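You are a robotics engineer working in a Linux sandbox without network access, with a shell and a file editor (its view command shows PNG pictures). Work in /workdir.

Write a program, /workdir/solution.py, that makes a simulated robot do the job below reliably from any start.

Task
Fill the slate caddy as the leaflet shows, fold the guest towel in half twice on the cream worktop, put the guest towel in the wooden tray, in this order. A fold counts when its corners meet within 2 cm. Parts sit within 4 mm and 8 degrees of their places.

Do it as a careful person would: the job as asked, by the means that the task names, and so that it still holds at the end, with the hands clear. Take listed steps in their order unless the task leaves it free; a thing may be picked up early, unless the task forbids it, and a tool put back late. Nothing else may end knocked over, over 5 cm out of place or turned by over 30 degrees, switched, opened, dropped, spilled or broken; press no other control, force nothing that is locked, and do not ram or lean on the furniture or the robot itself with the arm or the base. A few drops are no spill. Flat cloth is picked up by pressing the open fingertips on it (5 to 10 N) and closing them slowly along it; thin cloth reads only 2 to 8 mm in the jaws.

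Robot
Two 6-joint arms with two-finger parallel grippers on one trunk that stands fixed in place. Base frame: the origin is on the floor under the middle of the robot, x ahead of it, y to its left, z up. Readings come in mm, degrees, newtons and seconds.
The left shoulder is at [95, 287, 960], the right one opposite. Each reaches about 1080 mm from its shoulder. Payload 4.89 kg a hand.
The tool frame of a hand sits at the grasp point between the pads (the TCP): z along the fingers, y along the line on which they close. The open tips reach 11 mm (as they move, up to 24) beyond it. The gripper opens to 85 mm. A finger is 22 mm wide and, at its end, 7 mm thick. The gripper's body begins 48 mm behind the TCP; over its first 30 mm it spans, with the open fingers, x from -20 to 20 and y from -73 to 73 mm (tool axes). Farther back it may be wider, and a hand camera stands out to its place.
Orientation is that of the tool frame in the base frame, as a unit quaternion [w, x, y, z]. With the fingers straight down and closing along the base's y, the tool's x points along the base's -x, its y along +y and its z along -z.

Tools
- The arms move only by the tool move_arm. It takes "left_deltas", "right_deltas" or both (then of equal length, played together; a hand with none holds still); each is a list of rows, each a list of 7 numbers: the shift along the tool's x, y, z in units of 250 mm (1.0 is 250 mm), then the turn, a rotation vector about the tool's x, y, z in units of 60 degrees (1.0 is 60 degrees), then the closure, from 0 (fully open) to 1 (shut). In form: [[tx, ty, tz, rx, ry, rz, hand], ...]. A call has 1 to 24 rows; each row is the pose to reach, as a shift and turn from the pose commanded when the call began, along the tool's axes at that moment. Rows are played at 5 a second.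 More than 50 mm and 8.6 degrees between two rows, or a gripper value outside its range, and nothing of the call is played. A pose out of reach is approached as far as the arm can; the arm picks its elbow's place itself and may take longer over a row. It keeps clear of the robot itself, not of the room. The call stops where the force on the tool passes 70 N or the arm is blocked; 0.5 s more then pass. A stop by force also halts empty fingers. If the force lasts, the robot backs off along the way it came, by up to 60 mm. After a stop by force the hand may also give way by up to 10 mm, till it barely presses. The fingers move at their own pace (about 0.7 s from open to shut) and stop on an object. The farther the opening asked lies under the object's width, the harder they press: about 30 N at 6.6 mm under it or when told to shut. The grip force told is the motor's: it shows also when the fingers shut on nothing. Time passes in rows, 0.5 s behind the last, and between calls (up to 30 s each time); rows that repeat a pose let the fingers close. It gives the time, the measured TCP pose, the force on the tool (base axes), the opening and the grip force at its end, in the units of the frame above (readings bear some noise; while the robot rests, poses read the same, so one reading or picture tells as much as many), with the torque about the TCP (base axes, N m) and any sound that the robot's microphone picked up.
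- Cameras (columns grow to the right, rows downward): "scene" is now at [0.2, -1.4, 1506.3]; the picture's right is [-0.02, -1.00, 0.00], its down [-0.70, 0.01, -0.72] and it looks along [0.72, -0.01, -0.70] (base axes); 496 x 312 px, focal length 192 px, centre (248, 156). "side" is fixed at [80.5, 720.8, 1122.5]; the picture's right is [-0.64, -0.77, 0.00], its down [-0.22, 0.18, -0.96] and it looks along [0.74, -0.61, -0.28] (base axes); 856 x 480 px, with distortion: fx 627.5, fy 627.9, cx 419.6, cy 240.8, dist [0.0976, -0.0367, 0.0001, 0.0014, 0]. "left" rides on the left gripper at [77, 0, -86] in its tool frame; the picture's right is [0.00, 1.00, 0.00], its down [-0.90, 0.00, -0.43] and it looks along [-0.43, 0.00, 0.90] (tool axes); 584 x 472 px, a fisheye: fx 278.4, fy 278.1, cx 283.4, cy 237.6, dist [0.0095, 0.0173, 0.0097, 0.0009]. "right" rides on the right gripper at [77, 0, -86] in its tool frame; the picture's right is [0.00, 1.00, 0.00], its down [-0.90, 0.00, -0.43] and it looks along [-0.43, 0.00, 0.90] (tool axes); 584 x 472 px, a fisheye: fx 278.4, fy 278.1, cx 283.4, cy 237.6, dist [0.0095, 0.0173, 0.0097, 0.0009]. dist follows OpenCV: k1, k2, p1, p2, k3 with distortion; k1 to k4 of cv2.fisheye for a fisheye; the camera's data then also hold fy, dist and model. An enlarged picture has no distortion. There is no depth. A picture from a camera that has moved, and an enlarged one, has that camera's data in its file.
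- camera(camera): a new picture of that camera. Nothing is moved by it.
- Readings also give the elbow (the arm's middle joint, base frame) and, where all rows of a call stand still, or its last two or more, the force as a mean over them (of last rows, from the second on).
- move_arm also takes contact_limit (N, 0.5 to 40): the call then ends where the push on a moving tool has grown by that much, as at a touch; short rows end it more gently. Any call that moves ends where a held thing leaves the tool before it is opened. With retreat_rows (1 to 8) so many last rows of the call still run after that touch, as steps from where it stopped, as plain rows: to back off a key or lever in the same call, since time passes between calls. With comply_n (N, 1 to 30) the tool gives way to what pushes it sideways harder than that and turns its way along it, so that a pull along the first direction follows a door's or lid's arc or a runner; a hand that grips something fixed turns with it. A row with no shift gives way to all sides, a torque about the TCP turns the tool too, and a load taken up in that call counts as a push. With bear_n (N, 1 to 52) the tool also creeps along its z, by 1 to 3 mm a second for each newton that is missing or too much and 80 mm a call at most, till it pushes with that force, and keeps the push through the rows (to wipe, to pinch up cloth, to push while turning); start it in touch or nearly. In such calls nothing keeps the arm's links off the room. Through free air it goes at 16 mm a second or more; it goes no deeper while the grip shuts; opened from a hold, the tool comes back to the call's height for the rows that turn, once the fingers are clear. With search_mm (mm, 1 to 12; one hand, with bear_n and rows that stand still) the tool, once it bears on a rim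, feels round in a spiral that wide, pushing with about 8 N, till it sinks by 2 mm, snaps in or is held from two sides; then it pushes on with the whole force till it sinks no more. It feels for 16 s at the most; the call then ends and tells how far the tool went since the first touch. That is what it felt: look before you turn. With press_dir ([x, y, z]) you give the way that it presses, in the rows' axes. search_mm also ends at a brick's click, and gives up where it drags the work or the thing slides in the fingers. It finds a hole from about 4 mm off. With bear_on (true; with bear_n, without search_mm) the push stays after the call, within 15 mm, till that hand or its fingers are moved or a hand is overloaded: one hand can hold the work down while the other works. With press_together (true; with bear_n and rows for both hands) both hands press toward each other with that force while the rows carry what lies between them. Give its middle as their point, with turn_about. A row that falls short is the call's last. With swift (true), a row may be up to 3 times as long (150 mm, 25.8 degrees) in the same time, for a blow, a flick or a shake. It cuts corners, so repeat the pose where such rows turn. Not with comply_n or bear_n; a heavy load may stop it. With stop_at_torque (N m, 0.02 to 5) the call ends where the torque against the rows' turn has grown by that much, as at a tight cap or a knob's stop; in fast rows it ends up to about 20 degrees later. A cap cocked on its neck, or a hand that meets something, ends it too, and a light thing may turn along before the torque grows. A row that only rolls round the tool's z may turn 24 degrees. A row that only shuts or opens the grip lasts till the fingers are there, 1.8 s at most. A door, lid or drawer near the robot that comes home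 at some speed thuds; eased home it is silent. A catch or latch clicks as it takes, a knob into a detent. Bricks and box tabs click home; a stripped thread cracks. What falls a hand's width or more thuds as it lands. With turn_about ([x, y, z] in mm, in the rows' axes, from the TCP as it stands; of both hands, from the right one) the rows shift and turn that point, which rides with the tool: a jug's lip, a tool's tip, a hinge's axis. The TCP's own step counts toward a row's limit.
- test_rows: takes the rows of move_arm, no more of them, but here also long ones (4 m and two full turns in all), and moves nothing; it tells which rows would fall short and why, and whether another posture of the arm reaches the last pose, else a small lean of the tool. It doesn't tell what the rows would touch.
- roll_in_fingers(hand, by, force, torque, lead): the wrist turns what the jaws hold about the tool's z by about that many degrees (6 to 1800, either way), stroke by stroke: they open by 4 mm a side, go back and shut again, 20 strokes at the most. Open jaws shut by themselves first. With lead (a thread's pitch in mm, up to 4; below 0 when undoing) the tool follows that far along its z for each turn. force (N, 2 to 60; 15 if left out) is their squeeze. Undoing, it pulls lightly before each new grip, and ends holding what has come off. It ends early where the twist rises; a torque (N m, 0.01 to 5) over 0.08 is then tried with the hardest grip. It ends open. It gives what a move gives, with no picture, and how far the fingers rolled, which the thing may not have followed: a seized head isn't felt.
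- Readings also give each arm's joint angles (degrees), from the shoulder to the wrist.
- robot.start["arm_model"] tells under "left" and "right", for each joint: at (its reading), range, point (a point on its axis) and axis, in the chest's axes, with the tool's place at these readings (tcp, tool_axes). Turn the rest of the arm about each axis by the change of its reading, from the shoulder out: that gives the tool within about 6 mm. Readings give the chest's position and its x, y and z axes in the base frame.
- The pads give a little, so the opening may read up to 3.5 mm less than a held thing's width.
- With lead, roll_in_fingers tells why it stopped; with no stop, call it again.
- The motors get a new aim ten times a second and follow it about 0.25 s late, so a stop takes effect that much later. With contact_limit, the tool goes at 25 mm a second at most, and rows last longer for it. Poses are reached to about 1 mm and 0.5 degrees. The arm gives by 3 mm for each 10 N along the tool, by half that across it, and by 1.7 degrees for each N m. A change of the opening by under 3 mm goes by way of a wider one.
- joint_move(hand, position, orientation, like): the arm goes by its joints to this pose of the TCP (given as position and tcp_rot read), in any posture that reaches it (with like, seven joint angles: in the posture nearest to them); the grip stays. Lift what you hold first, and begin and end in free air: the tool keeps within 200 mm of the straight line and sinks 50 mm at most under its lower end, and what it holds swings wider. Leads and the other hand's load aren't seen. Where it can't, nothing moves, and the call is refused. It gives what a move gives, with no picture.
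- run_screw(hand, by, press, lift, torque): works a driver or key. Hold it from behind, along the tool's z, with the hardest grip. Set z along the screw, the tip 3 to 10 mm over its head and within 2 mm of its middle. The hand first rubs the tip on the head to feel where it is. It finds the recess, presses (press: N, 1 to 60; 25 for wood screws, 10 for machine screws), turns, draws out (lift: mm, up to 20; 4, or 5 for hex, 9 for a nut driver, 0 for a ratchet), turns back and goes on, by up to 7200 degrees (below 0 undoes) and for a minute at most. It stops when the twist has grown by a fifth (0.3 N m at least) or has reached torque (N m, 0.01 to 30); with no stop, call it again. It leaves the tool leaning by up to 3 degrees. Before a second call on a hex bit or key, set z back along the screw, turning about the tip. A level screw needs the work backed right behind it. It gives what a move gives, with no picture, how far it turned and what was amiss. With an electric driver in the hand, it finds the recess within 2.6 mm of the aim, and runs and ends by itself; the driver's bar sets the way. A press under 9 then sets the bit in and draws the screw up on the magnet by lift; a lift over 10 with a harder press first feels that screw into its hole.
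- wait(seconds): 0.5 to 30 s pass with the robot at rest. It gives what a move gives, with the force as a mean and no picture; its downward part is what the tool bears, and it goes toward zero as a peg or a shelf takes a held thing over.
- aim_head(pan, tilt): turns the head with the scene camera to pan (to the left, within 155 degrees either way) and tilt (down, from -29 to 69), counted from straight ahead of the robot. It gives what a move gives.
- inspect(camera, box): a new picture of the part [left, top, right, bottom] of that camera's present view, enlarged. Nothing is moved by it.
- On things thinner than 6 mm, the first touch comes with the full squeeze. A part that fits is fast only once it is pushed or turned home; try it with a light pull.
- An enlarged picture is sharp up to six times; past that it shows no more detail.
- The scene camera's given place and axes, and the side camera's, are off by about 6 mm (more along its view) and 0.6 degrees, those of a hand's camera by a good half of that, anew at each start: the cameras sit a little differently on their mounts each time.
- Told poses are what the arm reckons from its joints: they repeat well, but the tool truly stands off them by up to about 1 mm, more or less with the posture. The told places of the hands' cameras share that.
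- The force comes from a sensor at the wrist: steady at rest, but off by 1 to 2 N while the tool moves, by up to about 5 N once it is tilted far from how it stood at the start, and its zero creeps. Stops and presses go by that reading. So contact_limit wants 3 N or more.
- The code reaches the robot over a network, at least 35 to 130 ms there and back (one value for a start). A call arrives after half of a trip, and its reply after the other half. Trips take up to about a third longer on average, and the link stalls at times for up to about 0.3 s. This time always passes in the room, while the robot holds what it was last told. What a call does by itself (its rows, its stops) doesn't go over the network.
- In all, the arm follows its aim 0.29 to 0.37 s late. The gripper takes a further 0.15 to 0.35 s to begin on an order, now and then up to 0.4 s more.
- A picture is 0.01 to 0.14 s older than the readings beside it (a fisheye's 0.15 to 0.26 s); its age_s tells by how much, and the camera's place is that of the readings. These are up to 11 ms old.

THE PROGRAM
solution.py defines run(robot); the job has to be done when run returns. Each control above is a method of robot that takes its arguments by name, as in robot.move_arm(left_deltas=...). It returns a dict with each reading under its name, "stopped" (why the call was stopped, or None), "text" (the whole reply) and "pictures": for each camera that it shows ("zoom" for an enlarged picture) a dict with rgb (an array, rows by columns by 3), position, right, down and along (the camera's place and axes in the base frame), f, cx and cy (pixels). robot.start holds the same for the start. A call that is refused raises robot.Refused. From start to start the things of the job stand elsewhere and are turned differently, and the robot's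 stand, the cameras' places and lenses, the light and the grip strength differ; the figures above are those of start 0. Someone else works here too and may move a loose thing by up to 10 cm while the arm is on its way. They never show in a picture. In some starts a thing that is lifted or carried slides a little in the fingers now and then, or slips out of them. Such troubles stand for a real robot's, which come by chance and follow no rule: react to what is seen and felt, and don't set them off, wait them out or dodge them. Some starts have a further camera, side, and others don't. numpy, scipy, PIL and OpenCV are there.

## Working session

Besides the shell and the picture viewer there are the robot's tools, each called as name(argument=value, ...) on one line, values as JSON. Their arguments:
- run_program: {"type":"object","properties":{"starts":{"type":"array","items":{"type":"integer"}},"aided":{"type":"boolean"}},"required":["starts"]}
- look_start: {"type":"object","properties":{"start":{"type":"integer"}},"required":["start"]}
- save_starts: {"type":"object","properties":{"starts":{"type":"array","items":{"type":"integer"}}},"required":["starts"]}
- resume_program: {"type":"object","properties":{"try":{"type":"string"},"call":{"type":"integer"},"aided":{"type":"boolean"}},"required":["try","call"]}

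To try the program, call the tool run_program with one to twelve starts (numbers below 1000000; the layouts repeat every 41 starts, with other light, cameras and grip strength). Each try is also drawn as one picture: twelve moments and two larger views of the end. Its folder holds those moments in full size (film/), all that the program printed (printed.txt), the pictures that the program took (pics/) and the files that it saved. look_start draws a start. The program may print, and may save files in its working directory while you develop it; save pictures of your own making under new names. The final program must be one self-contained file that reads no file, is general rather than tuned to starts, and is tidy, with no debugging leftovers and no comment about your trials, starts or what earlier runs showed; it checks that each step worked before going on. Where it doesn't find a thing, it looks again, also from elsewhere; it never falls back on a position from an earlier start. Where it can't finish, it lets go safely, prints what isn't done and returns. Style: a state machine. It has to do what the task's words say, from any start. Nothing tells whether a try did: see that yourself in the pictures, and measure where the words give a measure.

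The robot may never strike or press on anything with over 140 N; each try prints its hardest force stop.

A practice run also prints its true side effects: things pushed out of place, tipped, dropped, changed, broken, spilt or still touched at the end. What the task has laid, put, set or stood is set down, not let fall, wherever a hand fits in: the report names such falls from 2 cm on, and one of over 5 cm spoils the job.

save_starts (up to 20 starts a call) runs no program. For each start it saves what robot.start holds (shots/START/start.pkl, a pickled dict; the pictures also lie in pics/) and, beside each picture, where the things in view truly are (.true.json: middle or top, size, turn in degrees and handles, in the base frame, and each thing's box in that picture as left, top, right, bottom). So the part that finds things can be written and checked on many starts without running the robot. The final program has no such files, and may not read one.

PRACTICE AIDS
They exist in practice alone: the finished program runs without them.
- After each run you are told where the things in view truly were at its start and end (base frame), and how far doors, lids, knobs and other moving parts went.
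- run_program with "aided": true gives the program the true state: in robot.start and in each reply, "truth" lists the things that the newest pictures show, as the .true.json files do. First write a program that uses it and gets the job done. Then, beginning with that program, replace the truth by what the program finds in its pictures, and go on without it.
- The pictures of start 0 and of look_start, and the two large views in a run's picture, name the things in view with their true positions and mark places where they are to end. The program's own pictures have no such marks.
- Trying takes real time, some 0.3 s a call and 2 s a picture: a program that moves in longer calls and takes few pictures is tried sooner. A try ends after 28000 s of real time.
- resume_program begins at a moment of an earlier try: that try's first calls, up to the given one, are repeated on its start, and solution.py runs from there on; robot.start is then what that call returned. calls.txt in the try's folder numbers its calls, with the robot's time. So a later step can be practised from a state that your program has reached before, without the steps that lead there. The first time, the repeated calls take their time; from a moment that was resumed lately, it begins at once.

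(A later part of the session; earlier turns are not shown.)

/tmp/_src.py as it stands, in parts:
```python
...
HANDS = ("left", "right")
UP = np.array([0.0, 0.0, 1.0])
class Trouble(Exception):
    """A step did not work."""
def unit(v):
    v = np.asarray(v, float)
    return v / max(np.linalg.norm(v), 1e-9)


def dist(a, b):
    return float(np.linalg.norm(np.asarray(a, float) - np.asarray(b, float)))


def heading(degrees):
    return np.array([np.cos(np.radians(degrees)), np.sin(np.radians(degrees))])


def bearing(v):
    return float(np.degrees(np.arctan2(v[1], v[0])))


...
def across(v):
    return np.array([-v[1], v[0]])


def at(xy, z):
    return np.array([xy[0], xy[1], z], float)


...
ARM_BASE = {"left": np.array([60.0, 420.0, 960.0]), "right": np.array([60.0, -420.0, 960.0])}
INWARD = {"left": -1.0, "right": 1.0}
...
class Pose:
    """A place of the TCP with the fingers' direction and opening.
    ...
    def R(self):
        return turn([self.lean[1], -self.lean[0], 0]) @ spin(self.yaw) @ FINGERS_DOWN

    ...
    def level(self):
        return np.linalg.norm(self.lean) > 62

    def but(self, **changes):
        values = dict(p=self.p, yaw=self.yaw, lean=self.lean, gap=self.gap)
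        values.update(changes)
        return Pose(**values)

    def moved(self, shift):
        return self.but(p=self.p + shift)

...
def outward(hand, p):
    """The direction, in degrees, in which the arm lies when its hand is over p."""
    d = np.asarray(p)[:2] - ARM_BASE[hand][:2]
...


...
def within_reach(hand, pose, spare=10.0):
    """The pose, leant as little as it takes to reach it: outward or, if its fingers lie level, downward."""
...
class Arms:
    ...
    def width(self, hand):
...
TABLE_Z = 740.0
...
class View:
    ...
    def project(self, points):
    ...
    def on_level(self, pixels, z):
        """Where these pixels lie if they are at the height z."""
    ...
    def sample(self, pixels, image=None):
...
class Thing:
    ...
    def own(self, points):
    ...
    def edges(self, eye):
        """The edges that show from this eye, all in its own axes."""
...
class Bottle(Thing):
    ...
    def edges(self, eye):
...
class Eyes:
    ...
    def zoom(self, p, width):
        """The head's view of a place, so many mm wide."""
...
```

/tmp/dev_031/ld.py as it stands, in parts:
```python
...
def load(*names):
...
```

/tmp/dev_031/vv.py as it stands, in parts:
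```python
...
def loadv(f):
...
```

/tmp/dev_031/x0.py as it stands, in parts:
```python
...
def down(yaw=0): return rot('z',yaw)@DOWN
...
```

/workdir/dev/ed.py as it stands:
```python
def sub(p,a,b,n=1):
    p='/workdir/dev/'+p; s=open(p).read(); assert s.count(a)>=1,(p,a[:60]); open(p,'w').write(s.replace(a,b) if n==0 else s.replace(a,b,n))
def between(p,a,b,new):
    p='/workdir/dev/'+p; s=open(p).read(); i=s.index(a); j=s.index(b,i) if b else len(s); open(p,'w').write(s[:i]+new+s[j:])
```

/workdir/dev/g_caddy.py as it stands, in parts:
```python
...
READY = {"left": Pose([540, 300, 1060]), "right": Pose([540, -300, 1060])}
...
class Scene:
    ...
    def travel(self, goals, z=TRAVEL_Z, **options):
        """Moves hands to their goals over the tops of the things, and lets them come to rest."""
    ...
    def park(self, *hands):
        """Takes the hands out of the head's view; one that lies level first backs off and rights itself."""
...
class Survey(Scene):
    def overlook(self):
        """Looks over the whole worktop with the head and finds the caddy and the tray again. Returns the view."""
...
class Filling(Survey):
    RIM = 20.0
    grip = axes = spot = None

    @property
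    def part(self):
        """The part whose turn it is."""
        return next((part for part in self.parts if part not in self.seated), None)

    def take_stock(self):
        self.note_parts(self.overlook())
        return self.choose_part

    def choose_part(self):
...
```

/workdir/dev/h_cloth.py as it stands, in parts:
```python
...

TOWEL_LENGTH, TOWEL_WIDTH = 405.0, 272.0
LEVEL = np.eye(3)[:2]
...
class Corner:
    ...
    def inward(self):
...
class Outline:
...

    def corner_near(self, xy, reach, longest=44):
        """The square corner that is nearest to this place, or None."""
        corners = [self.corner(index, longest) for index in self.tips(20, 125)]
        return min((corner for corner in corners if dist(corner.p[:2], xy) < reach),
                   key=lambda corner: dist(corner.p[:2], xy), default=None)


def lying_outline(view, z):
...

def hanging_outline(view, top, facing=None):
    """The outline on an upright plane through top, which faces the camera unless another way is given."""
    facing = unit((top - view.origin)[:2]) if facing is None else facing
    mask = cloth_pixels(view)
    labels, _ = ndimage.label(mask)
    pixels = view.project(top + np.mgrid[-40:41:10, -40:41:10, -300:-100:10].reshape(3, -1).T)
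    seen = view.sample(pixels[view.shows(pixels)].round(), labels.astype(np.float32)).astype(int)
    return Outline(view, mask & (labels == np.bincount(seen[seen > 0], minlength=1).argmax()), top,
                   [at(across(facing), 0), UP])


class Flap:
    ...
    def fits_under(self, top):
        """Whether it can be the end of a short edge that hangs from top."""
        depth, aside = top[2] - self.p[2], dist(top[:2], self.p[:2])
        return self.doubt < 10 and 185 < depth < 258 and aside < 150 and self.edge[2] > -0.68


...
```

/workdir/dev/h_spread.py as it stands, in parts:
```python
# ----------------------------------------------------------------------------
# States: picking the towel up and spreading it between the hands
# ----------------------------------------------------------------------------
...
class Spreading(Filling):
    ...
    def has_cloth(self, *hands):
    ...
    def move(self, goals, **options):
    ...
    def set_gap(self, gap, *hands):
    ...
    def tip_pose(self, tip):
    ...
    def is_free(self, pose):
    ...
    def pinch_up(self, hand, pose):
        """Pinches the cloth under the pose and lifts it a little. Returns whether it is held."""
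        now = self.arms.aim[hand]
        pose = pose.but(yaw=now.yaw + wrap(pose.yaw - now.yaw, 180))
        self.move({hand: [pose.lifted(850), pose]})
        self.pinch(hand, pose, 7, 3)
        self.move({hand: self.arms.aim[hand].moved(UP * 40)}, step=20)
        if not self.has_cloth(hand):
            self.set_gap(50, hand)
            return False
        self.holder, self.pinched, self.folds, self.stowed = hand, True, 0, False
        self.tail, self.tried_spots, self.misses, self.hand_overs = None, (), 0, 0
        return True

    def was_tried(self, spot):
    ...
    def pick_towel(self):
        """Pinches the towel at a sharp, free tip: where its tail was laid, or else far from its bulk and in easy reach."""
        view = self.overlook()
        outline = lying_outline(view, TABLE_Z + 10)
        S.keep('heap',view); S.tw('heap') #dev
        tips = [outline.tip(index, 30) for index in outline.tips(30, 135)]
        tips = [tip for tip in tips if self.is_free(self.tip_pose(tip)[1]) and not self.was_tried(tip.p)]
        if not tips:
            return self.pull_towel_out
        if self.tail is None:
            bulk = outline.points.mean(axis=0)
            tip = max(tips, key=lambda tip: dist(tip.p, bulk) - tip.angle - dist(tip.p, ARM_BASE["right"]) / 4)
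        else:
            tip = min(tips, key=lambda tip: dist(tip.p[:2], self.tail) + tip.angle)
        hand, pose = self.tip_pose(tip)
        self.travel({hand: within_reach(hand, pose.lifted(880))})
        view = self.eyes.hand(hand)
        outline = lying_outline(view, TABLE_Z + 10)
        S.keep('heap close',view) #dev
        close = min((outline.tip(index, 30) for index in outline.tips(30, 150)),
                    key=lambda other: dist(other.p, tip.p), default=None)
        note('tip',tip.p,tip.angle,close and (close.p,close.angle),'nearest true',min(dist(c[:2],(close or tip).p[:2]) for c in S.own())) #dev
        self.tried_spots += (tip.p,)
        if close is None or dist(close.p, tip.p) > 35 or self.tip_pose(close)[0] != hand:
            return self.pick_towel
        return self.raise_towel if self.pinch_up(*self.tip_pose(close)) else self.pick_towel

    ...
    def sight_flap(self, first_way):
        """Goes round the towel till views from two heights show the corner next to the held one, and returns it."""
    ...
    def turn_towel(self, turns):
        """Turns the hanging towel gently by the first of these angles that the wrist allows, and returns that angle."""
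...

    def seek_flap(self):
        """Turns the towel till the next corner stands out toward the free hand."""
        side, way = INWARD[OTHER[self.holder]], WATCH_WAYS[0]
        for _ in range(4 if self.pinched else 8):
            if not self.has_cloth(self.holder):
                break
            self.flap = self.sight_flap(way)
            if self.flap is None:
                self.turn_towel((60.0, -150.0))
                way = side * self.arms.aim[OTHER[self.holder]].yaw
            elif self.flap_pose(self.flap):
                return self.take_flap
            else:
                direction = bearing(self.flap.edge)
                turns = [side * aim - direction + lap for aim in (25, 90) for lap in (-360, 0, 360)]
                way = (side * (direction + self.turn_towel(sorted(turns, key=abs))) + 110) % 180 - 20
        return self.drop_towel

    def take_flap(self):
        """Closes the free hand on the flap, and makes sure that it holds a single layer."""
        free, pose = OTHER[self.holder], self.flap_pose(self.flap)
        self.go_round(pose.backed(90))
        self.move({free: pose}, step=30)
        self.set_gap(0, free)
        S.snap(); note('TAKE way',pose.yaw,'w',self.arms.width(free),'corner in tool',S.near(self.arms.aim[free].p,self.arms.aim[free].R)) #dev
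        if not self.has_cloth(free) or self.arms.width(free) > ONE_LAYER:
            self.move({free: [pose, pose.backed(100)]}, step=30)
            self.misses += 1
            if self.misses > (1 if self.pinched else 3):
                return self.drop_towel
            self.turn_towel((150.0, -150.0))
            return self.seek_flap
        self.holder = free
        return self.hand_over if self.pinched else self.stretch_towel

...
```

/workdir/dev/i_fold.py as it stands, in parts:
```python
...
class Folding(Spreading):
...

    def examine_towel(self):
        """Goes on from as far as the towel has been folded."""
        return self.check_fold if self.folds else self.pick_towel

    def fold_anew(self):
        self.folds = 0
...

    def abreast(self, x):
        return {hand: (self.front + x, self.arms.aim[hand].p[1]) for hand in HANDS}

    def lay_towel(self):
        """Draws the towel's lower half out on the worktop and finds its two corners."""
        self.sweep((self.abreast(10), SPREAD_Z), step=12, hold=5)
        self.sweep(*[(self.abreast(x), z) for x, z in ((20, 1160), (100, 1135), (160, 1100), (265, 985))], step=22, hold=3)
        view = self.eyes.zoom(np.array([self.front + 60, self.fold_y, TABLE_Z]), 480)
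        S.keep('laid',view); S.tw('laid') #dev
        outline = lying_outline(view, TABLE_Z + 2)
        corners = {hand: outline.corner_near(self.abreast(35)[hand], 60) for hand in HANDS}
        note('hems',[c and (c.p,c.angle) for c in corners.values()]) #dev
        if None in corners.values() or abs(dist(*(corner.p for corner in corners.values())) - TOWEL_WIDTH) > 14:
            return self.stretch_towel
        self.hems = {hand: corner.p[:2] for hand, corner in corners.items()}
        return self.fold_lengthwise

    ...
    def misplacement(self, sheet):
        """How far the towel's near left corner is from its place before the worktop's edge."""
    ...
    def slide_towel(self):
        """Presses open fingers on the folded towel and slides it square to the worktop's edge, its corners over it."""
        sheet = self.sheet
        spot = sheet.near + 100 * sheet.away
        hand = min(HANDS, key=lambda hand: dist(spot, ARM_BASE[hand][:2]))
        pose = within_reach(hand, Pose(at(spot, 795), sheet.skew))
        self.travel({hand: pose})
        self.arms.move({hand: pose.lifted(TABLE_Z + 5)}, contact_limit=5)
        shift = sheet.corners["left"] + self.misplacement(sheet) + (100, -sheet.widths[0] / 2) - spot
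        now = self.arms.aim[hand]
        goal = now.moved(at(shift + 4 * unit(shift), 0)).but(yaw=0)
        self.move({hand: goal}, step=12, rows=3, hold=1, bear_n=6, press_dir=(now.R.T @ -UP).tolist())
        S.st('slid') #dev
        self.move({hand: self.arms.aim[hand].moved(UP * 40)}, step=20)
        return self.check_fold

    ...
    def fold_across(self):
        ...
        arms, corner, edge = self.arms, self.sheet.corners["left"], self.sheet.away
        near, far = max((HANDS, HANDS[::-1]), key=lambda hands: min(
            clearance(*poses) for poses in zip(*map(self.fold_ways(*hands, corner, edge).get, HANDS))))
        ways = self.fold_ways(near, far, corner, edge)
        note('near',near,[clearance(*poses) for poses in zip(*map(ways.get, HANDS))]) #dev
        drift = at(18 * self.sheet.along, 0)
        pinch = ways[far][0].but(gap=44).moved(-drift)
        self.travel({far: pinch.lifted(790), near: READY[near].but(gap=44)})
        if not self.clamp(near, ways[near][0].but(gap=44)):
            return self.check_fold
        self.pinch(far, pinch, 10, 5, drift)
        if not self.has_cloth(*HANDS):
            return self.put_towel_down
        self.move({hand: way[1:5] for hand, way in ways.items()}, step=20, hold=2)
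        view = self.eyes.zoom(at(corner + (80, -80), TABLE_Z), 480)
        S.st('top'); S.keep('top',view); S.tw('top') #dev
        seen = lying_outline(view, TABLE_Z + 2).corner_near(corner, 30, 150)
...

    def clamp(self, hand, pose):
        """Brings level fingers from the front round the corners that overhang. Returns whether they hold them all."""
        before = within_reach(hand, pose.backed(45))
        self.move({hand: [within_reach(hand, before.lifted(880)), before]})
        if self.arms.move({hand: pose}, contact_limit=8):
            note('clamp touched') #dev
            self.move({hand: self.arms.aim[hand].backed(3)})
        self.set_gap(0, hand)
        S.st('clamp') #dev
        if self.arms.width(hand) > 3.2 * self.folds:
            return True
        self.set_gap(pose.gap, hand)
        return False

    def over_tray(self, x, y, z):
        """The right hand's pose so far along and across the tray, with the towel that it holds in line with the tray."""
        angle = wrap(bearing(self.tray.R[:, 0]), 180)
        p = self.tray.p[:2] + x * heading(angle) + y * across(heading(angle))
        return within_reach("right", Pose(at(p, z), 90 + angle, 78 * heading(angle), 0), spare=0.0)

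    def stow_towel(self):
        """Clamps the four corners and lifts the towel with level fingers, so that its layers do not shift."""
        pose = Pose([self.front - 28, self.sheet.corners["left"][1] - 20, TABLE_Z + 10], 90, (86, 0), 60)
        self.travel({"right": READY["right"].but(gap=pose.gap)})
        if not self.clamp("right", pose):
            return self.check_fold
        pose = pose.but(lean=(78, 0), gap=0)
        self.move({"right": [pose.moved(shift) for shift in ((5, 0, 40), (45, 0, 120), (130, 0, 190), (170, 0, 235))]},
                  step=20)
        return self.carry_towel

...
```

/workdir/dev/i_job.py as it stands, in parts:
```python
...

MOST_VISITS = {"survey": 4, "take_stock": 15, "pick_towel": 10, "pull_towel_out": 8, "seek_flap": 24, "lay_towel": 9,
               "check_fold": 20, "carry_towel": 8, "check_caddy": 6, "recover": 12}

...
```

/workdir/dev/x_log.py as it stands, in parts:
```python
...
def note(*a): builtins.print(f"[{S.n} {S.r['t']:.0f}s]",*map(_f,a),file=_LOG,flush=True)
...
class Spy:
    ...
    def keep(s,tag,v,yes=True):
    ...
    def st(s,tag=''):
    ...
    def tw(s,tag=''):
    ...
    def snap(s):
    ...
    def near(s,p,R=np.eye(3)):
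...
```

View /workdir/out/m.png

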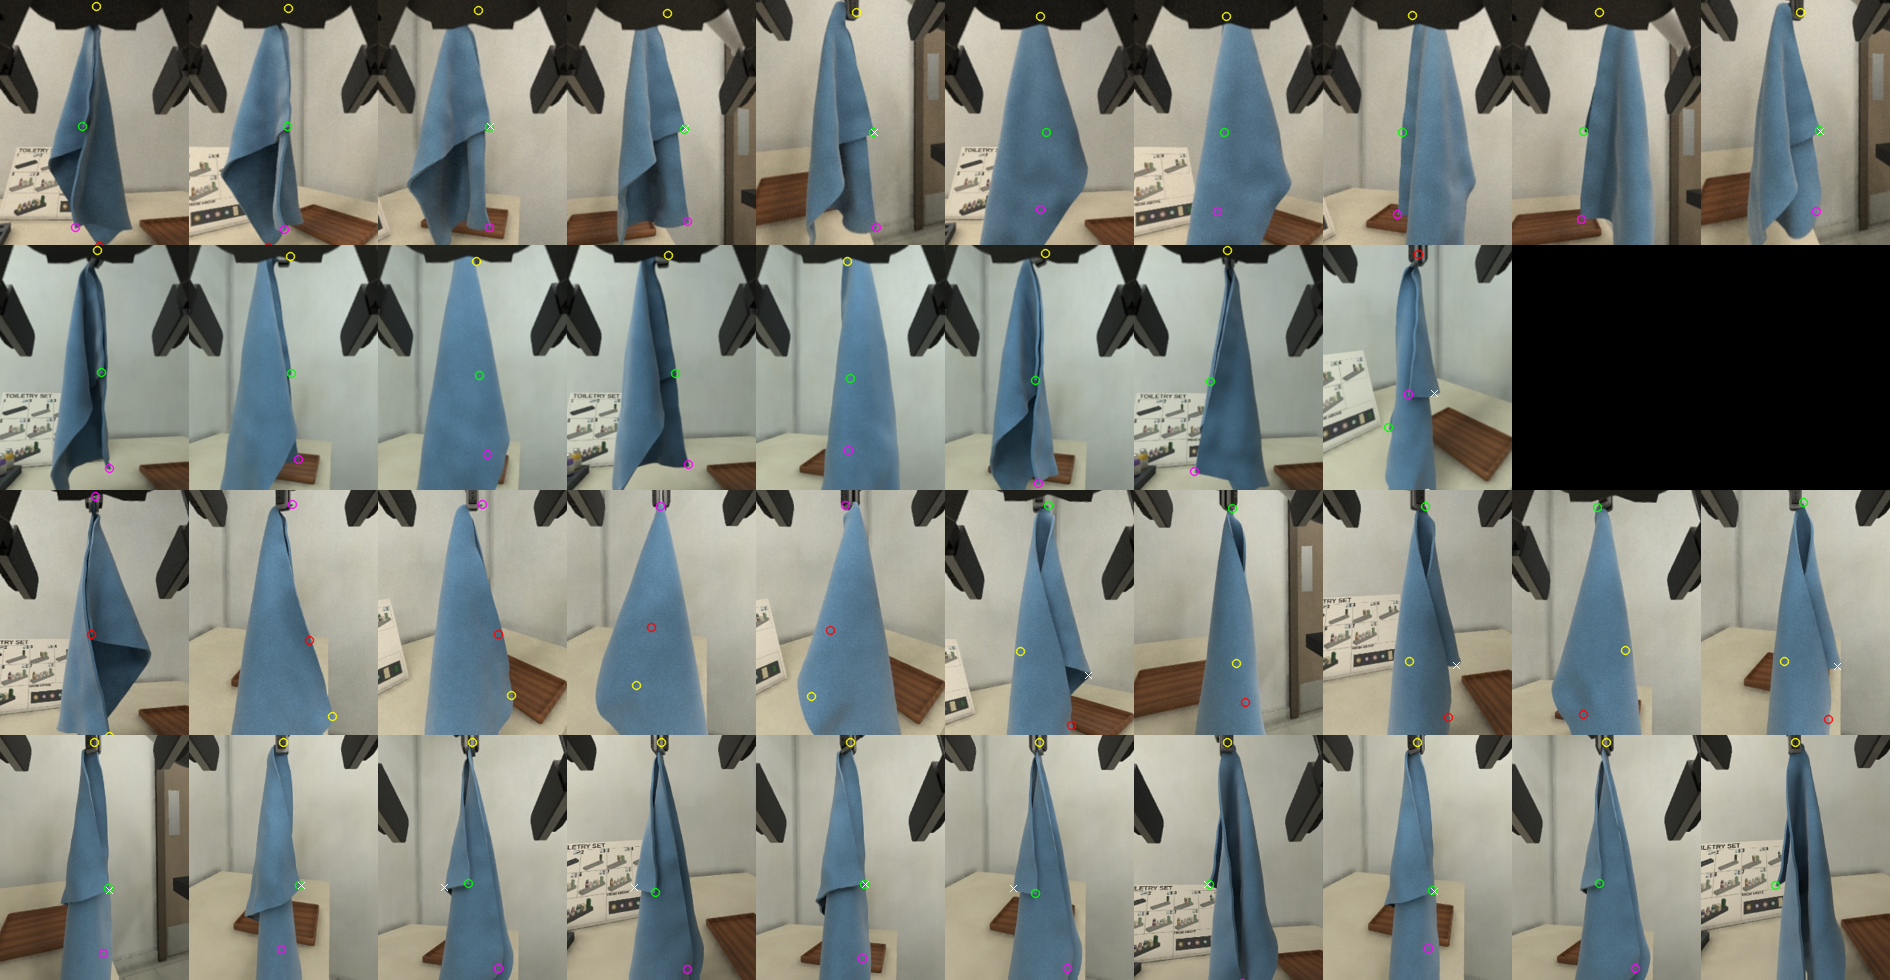

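```bash
cd /workdir; cat > /tmp/h1.py <<'E'
from vv import *
ims=[]
for dd in sorted(glob.glob('/workdir/runs/034_start*'))+sorted(glob.glob('/workdir/runs/031_start*')):
    for f in sorted(glob.glob(dd+'/v*.pkl')):
        d=pickle.load(open(f,'rb'))
        if d['tag']=='heap':
            v,T,d=loadv(f); C=np.array(d['truth']['guest towel']['own_corners']); m=C.mean(0)
            g=np.mgrid[160:-160:-0.85,170:-170:-0.85]; P=np.stack([m[0]+g[0],m[1]+g[1],0*g[0]+750],-1)
            im=v.sample(v.project(P),v.rgb); im=np.clip(im*(215/np.percentile(im,90)),0,255).astype(np.uint8)
            for i,c in enumerate(C):
                q=v.on_level(v.project(c),750.)
                cv2.circle(im,(int((170-q[1]+m[1])/0.85),int((160-q[0]+m[0])/0.85)),5,[(255,0,0),(0,255,0),(255,255,0),(255,0,255)][i],1,cv2.LINE_AA)
            ims.append(im); break
ims=ims[:15]
cv2.imwrite('/workdir/out/m.png',np.vstack([np.hstack(ims[i:i+5]) for i in range(0,15,5)])[...,::-1])
E
dev/py /tmp/h1.py
```

```text
(no output)
```

View /workdir/out/m.png

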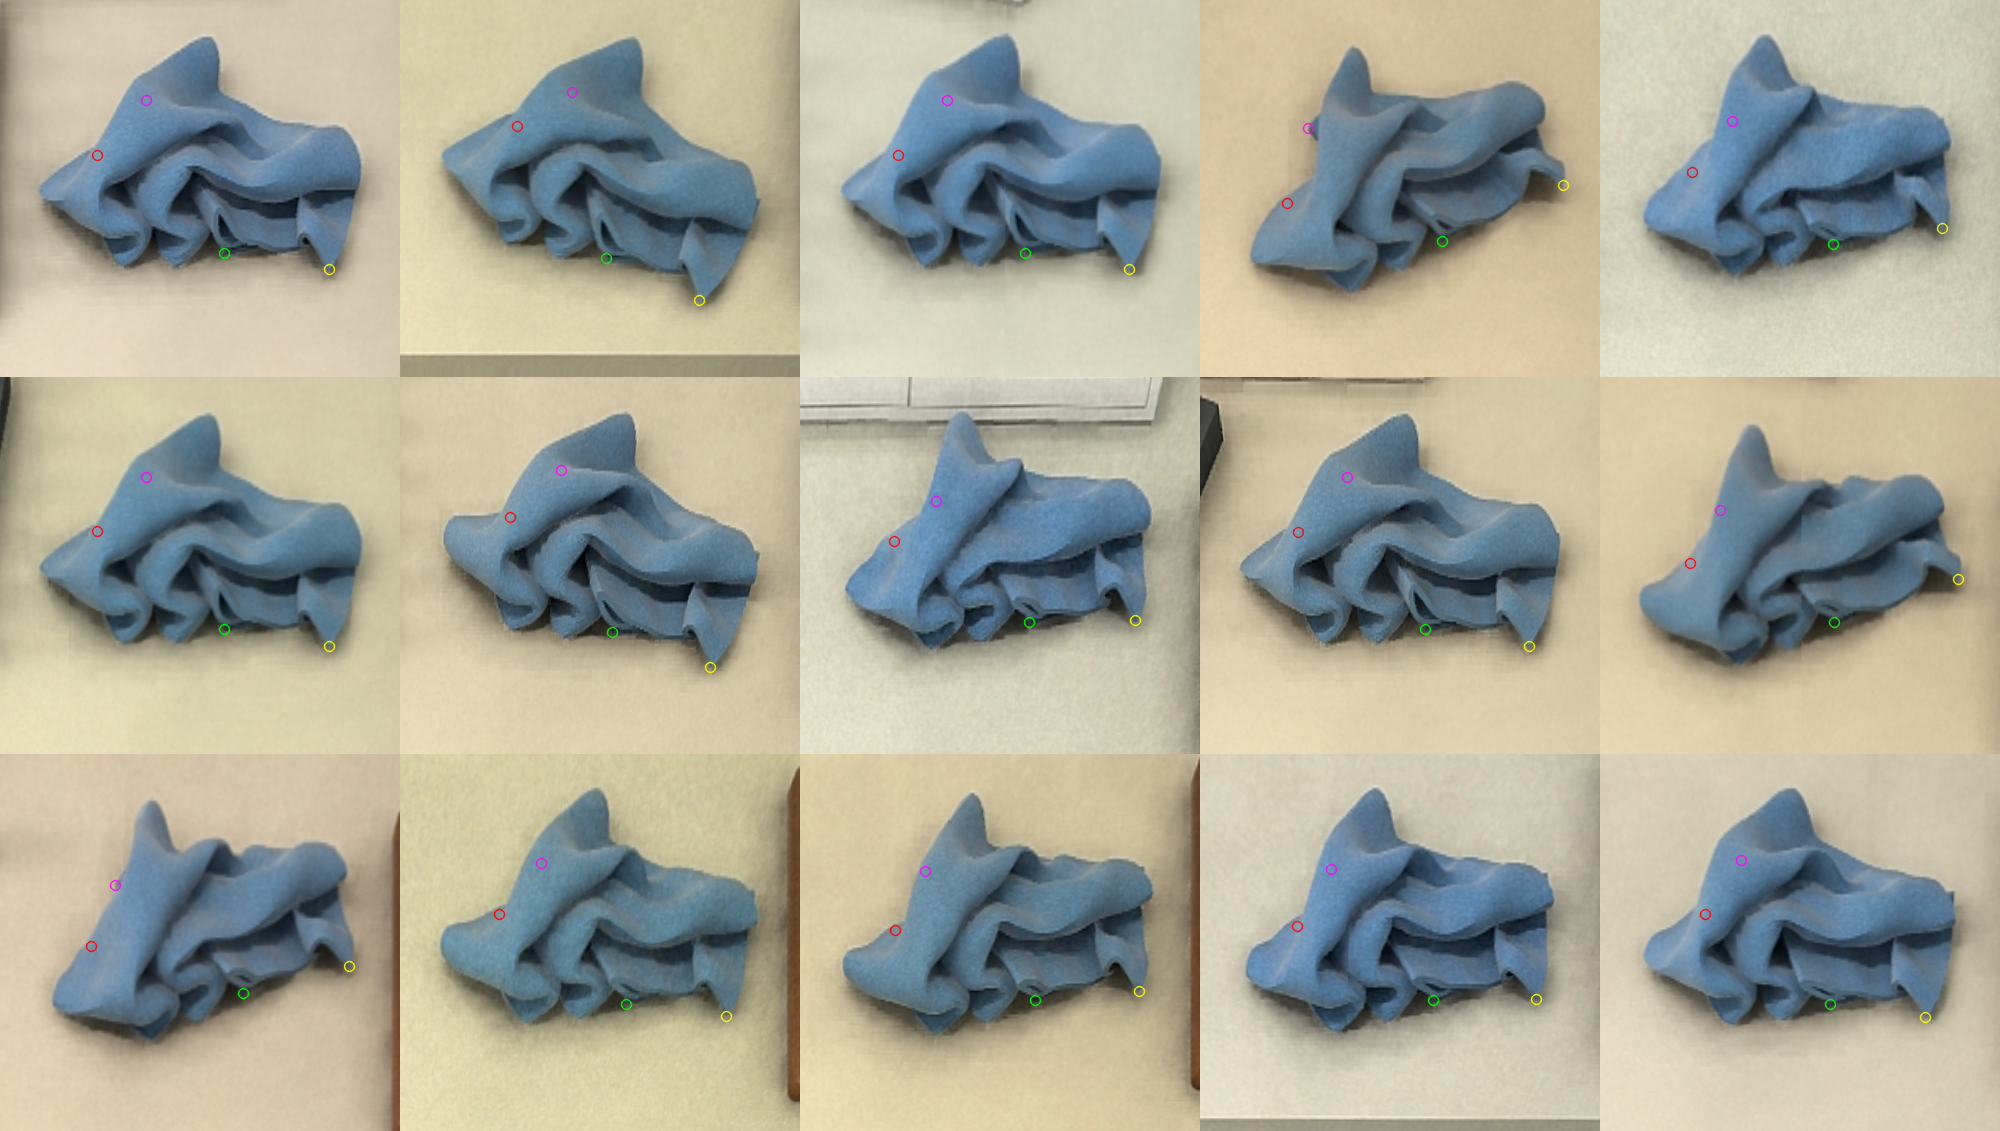

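```bash
cd /workdir; cp -r dev /tmp/dev_034
cd dev; python3 - <<'E'
from ed import *
sub('h_cloth.py','TOWEL_LENGTH, TOWEL_WIDTH = 405.0, 272.0','TOWEL_WIDTH = 272.0')
sub('h_cloth.py','''    def corner_near(self''','''    def flat_corners(self):
        """The square corners with long straight edges."""
        corners = [self.corner(index, 44) for index in self.tips(20, 125)]
        return [corner for corner in corners if 76 < corner.angle < 108 and corner.lengths.min() > 30]

    def corner_near(self''')
sub('h_cloth.py','''        return self.doubt < 10 and 185 < depth < 258 and aside < 150 and self.edge[2] > -0.68''',
'''        return self.doubt < 10 and 185 < depth < 268 and aside < 150 and self.edge[2] > -0.68''')
sub('h_cloth.py','''def hanging_outline(''','''def is_hem(left, right):
    """Whether a short edge runs straight between these corners and faces the robot."""
    along = unit(left.p - right.p)
    return (abs(dist(left.p, right.p) - TOWEL_WIDTH - 3) < 14 and along[1] > 0.75
            and min((right.edges @ along).max(), (left.edges @ -along).max()) > 0.97
            and min(left.inward[0], right.inward[0]) > 0)


def hanging_outline(''')
between('h_spread.py','# States: picking the towel up','    @property\n    def front','''# States: picking the towel up and taking its next corner in the air
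# ----------------------------------------------------------------------------

HANG_Z = 1255.0
WATCH_WAYS, WATCH_HEIGHTS = (10.0, 42.0, 74.0, 105.0), (HANG_Z - 90, HANG_Z - 220)
ONE_LAYER = 3.75
OTHER = {"left": "right", "right": "left"}


class Hanging(Filling):
    """One hand lets the towel hang from a corner, and the other takes the next corner along the short edge."""

    holder, flap = "right", None
    tried_spots, misses = (), 0

''')
sub('h_spread.py','''        self.holder, self.pinched, self.folds, self.stowed = hand, True, 0, False
        self.tail, self.tried_spots, self.misses, self.hand_overs = None, (), 0, 0
        return True
''','''        self.take_up(hand)
        return True

    def take_up(self, hand):
        """Notes that this hand has begun to lift the towel."""
        self.holder, self.folds, self.stowed, self.tried_spots, self.misses = hand, 0, False, (), 0
''')
between('h_spread.py','        """Pinches the towel at a sharp, free tip','        hand, pose = self.tip_pose(tip)\n','''        """Pinches the towel at a sharp, free tip that is far from its bulk and in easy reach."""
        view = self.overlook()
        outline = lying_outline(view, TABLE_Z + 10)
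        S.keep('heap',view); S.tw('heap') #dev
        tips = [outline.tip(index, 30) for index in outline.tips(30, 135)]
        tips = [tip for tip in tips if self.is_free(self.tip_pose(tip)[1]) and not self.was_tried(tip.p)]
        if not tips:
            return self.pull_towel_out
        bulk = outline.points.mean(axis=0)
        tip = max(tips, key=lambda tip: dist(tip.p, bulk) - tip.angle - dist(tip.p, ARM_BASE["right"]) / 4)
''')
between('h_spread.py','    def seek_flap(self):','            elif self.flap_pose','''    def seek_flap(self):
        """Turns the towel till the next corner stands out toward the free hand."""
        side, way, blanks = INWARD[OTHER[self.holder]], WATCH_WAYS[0], 0
        for _ in range(6):
            if blanks == 3 or not self.has_cloth(self.holder):
                break
            self.flap = self.sight_flap(way)
            if self.flap is None:
                blanks += 1
                self.turn_towel((65.0, -150.0))
                way = side * self.arms.aim[OTHER[self.holder]].yaw
''')
between('h_spread.py','            if self.misses > (1 if','',  '''            if self.misses > 1:
                return self.drop_towel
            self.turn_towel((150.0, -150.0))
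            return self.seek_flap
        self.holder = free
        return self.untwist_towel

    def drop_towel(self):
        """Draws the hanging towel in over the worktop's edge, so that its lowest corner trails flat, and lays it down."""
        arms = self.arms
        holding = [hand for hand in (self.holder, OTHER[self.holder]) if self.has_cloth(hand)][:1]
        for hand in HANDS:
            if hand not in holding:
                self.set_gap(46, hand)
                self.park(hand)
        for hand in holding:
            self.holder, (right, left) = hand, self.free_strip
            first, last = (right + 130, left - 120) if hand == "right" else (left - 140, right + 110)

            def pose(x, y, z):
                return within_reach(hand, Pose([self.front + x, y, z], outward(hand, (self.front + x, y)), gap=0))

            lifted = within_reach(hand, arms.aim[hand].lifted(max(arms.aim[hand].p[2], 1000)))
            self.move({hand: [lifted, pose(-70, first, HANG_Z)]}, step=30, hold=6)
            top = arms.aim[hand].p
            view = self.eyes.zoom(top - 250 * UP, 900)
            length = np.clip(top[2] - hanging_outline(view, top).points[:, 2].min(), 260, 490)
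            note('drop length',length,'true',top[2]-S.own()[:,2].min()); S.keep('drop',view) #dev
            height, pull = TABLE_Z + length - 125, 110 + 0.27 * length
            self.move({hand: [pose(-70, first, height), pose(pull, first, height),
                              pose(pull + 5, last, (height + 770) / 2), pose(180, last, 790)]}, step=25)
            self.set_gap(60, hand)
        self.folds = 0
        return self.examine_towel


# ----------------------------------------------------------------------------
# States: laying the towel flat and taking it up by a short edge
# ----------------------------------------------------------------------------

SPREAD_Z = 1190.0
HEM_OVERHANG = 29.0


class Spreading(Hanging):
    """Corners are slid over the worktop's front edge, where the fingers can clamp them without rolling them."""

    off_centre = 0.0
    corners = ()

    def spread_pose(self, hand, p, twist=90.0):
        """The pose at which the hand holds its corner with the towel hanging across the robot's view."""
        middle = outward(hand, p)
        return within_reach(hand, Pose(p, np.clip(twist * INWARD[hand], middle - 162, middle + 162), gap=0))

    def abreast(self, span, x=60.0, z=SPREAD_Z, twist=90.0):
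        """Both hands' poses so far apart, x beyond the worktop's edge; the twist is that of the older grip."""
        return {hand: self.spread_pose(hand, [self.front + x, self.fold_y - span / 2 * INWARD[hand], z],
                                       90.0 if hand == self.holder else twist) for hand in HANDS}

    @property
    def span(self):
        return dist(self.arms.aim["left"].p, self.arms.aim["right"].p)

    def draw_taut(self, slack, twist=90.0):
        """Draws the held edge taut from this span on. Returns the towel's right and left bounds, from the top down."""
        self.move(self.abreast(slack, twist=twist), step=25, hold=3)
        for hand, span in zip(HANDS, (slack + 45, 340)):
            if self.arms.move({hand: self.abreast(span, twist=twist)[hand]}, contact_limit=3):
                break
        S.st('stretched %.0f'%self.span) #dev
        if not self.has_cloth(*HANDS):
            raise Trouble("the towel slipped from the fingers")
        self.move(self.abreast(self.span - 6, twist=twist), step=15, hold=5)
        top = np.array([self.front + 60, self.fold_y, SPREAD_Z])
        view = self.eyes.zoom(top - 150 * UP, 720)
        S.keep('spread',view); S.tw('spread'); note('true ears',[S.near(self.arms.aim[h].p,self.arms.aim[h].R) for h in HANDS]) #dev
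        points = hanging_outline(view, top, heading(0)).points
        levels = [points[abs(SPREAD_Z - depth - points[:, 2]) < 8, 1] for depth in range(45, 350, 50)]
        note('widths',twist,[np.ptp(l) if len(l) else 0 for l in levels]) #dev
        return np.array([(level.min(), level.max()) if len(level) else (0, 0) for level in levels])

    def untwist_towel(self):
        """Finds the twist of the older grip at which the towel hangs widest, and lays it down so."""
        widths = {}
        for twist in (90.0, 180.0, -90.0, -180.0):
            widths[twist] = np.diff(self.draw_taut(175, twist))[2:].mean()
            if widths[twist] > 245 and self.span > 220:
                break
            self.move(self.abreast(165, twist=twist), step=25)
        else:
            twist = max(widths, key=widths.get)
            self.draw_taut(175, twist)
        return self.lay_flat(twist)

    def lay_flat(self, twist=90.0):
        """Draws the towel in over the worktop's edge with both hands and lets it go."""
        span = self.span
        self.move(self.abreast(span, -35, SPREAD_Z, twist), step=15, hold=5)
        way = [self.abreast(span, x, z, twist) for x, z in ((-35, 1060), (80, 1060), (265, 985), (305, 800))]
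        self.move({hand: [poses[hand] for poses in way] for hand in HANDS}, step=22, hold=1)
        self.set_gap(50, *HANDS)
        return self.examine_towel

    def examine_towel(self):
        """Goes on from as far as the towel has been folded, or by the best corners that it offers."""
        if self.folds:
            return self.check_fold
        view = self.overlook()
        corners = [corner for corner in lying_outline(view, TABLE_Z + 3).flat_corners()
                   if corner.p[0] < self.front + 170 and not self.was_tried(corner.p)]
        S.keep('lying',view); S.tw('lying'); note('flat corners',[(c.p[:2],c.angle,bearing(c.inward),S.near(c.p)) for c in corners]) #dev
        hems = [pair for pair in permutations(corners, 2) if is_hem(*pair)]
        lone = [(corner,) for corner in corners if corner.inward[0] > 0.3]
        for self.corners in hems + sorted(lone, key=lambda one: one[0].p[0] - 100 * one[0].inward[0]):
            tip, away, goal = self.way_to_edge()
            if -4 < tip[0] - goal[0] < 5 and abs(tip[1] - goal[1]) < 25 and abs(bearing(away)) < (2 if hems else 18):
                return self.clamp_corners
            if self.is_free(self.slide_pose(tip + 80 * away, away)[1]):
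                return self.slide_corners
        return self.pick_towel

    def way_to_edge(self):
        """The middle of the chosen corners, the way from there into the cloth, and where that middle is to go."""
        tip = np.mean([corner.p[:2] for corner in self.corners], axis=0)
        if len(self.corners) == 1:
            return tip, self.corners[0].inward[:2], np.array([self.front - HEM_OVERHANG - 3, tip[1]])
        away = across(unit(self.corners[1].p - self.corners[0].p))
        return tip, away, np.array([self.front - HEM_OVERHANG, self.fold_y])

    def slide_pose(self, spot, away):
        hand = min(HANDS, key=lambda hand: dist(spot, ARM_BASE[hand][:2]))
        return hand, within_reach(hand, Pose(at(spot, 795), bearing(away)))

    def slide(self, tip, away, goal, inset):
        """Presses open fingers on the cloth so far in from the tip, and slides it till the tip is at the goal, square."""
        hand, pose = self.slide_pose(tip + inset * away, away)
        self.travel({hand: pose})
        self.arms.move({hand: pose.lifted(TABLE_Z + 5)}, contact_limit=5)
        now, shift = self.arms.aim[hand], goal + (inset, 0) - pose.p[:2]
        self.move({hand: now.moved(at(shift + 4 * unit(shift), 0)).but(yaw=0)}, step=12, rows=3, hold=1, bear_n=6,
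                  press_dir=(now.R.T @ -UP).tolist())
        S.st('slid') #dev
        self.move({hand: self.arms.aim[hand].moved(UP * 40)}, step=20)

    def slide_corners(self):
        self.slide(*self.way_to_edge(), inset=80)
        return self.examine_towel

    def clamp(self, hand, pose):
        """Brings the fingers from the front round what overhangs, and shuts them. Returns the width that they hold."""
        before = within_reach(hand, pose.moved([-45, 0, 3]))
        self.move({hand: [within_reach(hand, before.lifted(880)), before]})
        if self.arms.move({hand: pose}, contact_limit=8):
            note('clamp touched',self.arms.aim[hand].p-pose.p) #dev
            self.move({hand: self.arms.aim[hand].moved([-3, 0, 0])})
        self.set_gap(0, hand)
        S.snap(); S.st('clamp'); note('clamped',S.near(self.arms.aim[hand].p,self.arms.aim[hand].R)) #dev
        return self.arms.width(hand)

    def clamp_corners(self):
        """Clamps the overhanging corners, each a single layer, and lifts the towel by them."""
        hands = HANDS if len(self.corners) == 2 else (OTHER[self.holder],)
        self.travel({hand: READY[hand].but(gap=40) for hand in hands})
        for hand, corner in zip(hands, self.corners):
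            y = corner.p[1] + 14 * INWARD[hand] * (len(hands) - 1)
            pose = Pose([min(corner.p[0] + 6, self.front - 22), y, TABLE_Z + 17], 90 * INWARD[hand], (55, 0), 40)
            if not 1.2 < self.clamp(hand, pose) < ONE_LAYER:
                self.tried_spots += (corner.p,)
                return self.put_towel_down
        self.take_up(hands[0])
        way = (((-2, 0, 30), 52), ((50, 0, 120), 25), ((110, 0, 240), 0))
        self.move({hand: [within_reach(hand, self.arms.aim[hand].moved(shift).but(lean=(lean, 0))) for shift, lean in way]
                   for hand in hands}, step=25)
        return self.stretch_towel if len(hands) == 2 else self.raise_towel

    def stretch_towel(self):
        """Checks that the towel hangs flat from its short edge, and measures how it lies between the hands."""
        bounds = self.draw_taut(220)
        if self.span < 225 or np.abs(np.diff(bounds) - TOWEL_WIDTH).max() > 16:
            return self.lay_flat
        self.off_centre = np.clip(bounds[0].mean() - self.fold_y, -10, 10)
        note('off centre',self.off_centre) #dev
        return self.lay_towel
''')
# folding
sub('i_fold.py','''    def examine_towel(self):
        """Goes on from as far as the towel has been folded."""
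        return self.check_fold if self.folds else self.pick_towel

''','')
sub('i_fold.py','''    def abreast(self, x):
        return {hand''','''    def in_line(self, x):
        return {hand''')
sub('i_fold.py','self.abreast(','self.in_line(',0)
between('i_fold.py','        """Presses open fingers on the folded towel','        return self.check_fold\n\n    def fold_ways','''        """Slides the folded towel square to the worktop's edge, with its corners over it."""
        sheet = self.sheet
        self.slide(sheet.near, sheet.away, sheet.corners["left"] + self.misplacement(sheet) - (0, sheet.widths[0] / 2), 100)
''')
between('i_fold.py','    def clamp(self, hand, pose):','    def over_tray','''    def clamp_layers(self, hand, pose):
        """Clamps the overhanging corners of the folded towel. Returns whether the fingers hold them all."""
        if self.clamp(hand, pose) > 3.2 * self.folds:
            return True
        self.set_gap(pose.gap, hand)
        return False

''')
sub('i_fold.py','if not self.clamp(near','if not self.clamp_layers(near')
sub('i_fold.py','if not self.clamp("right"','if not self.clamp_layers("right"')
sub('i_job.py','''"pick_towel": 10, "pull_towel_out": 8, "seek_flap": 24, "lay_towel": 9,
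               "check_fold": 20,''','''"examine_towel": 45, "pick_towel": 12, "seek_flap": 20, "lay_towel": 9,
               "check_fold": 24,''')
E
grep -n "TOWEL_LENGTH" *.py; sed -n '/def misplacement/,/def fold_ways/p' i_fold.py; sed -n '/def park/,/^class/p' g_caddy.py
```

```text
    def misplacement(self, sheet):
        """How far the towel's near left corner is from its place before the worktop's edge."""
        return np.array([self.front - OVERHANG, self.fold_y + TOWEL_WIDTH / 2]) - sheet.corners["left"]

    def check_fold(self):
        self.sheet = sheet = Sheet(self.see_towel(), 15 * self.folds)
        note('sheet',list(sheet.corners.values()),list(sheet.far_corners.values()),'w',sheet.widths,'l',sheet.lengths,'skew',sheet.skew,'rough',sheet.roughness) #dev
        if not self.is_neat(sheet):
            return self.fold_anew
        x, y = self.misplacement(sheet)
        if self.folds == 1 and -3 < x < 10 and abs(y) < 20 and abs(sheet.skew) < 1.5:
            return self.fold_across
        if self.folds == 2 and -6 < x < 16 and abs(y) < 40 and abs(sheet.skew) < 10:
            return self.stow_towel
        return self.slide_towel

    def slide_towel(self):
        """Slides the folded towel square to the worktop's edge, with its corners over it."""
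        sheet = self.sheet
        self.slide(sheet.near, sheet.away, sheet.corners["left"] + self.misplacement(sheet) - (0, sheet.widths[0] / 2), 100)
        return self.check_fold

    def fold_ways(self, near, far, corner, edge):
    def park(self, *hands):
        """Takes the hands out of the head's view; one that lies level first backs off and rights itself."""
        for hand in hands or HANDS:
            now = self.arms.aim[hand]
            if now.level:
                way = [within_reach(hand, now.backed(45).lifted(max(z, now.backed(45).p[2]))) for z in (0, 880)]
                self.arms.move({hand: way + [READY[hand].but(gap=now.gap)]}, step=30)
        self.travel({hand: PARK[hand].but(gap=self.arms.aim[hand].gap) for hand in hands or HANDS}, z=1000)


class Survey(Scene):
```

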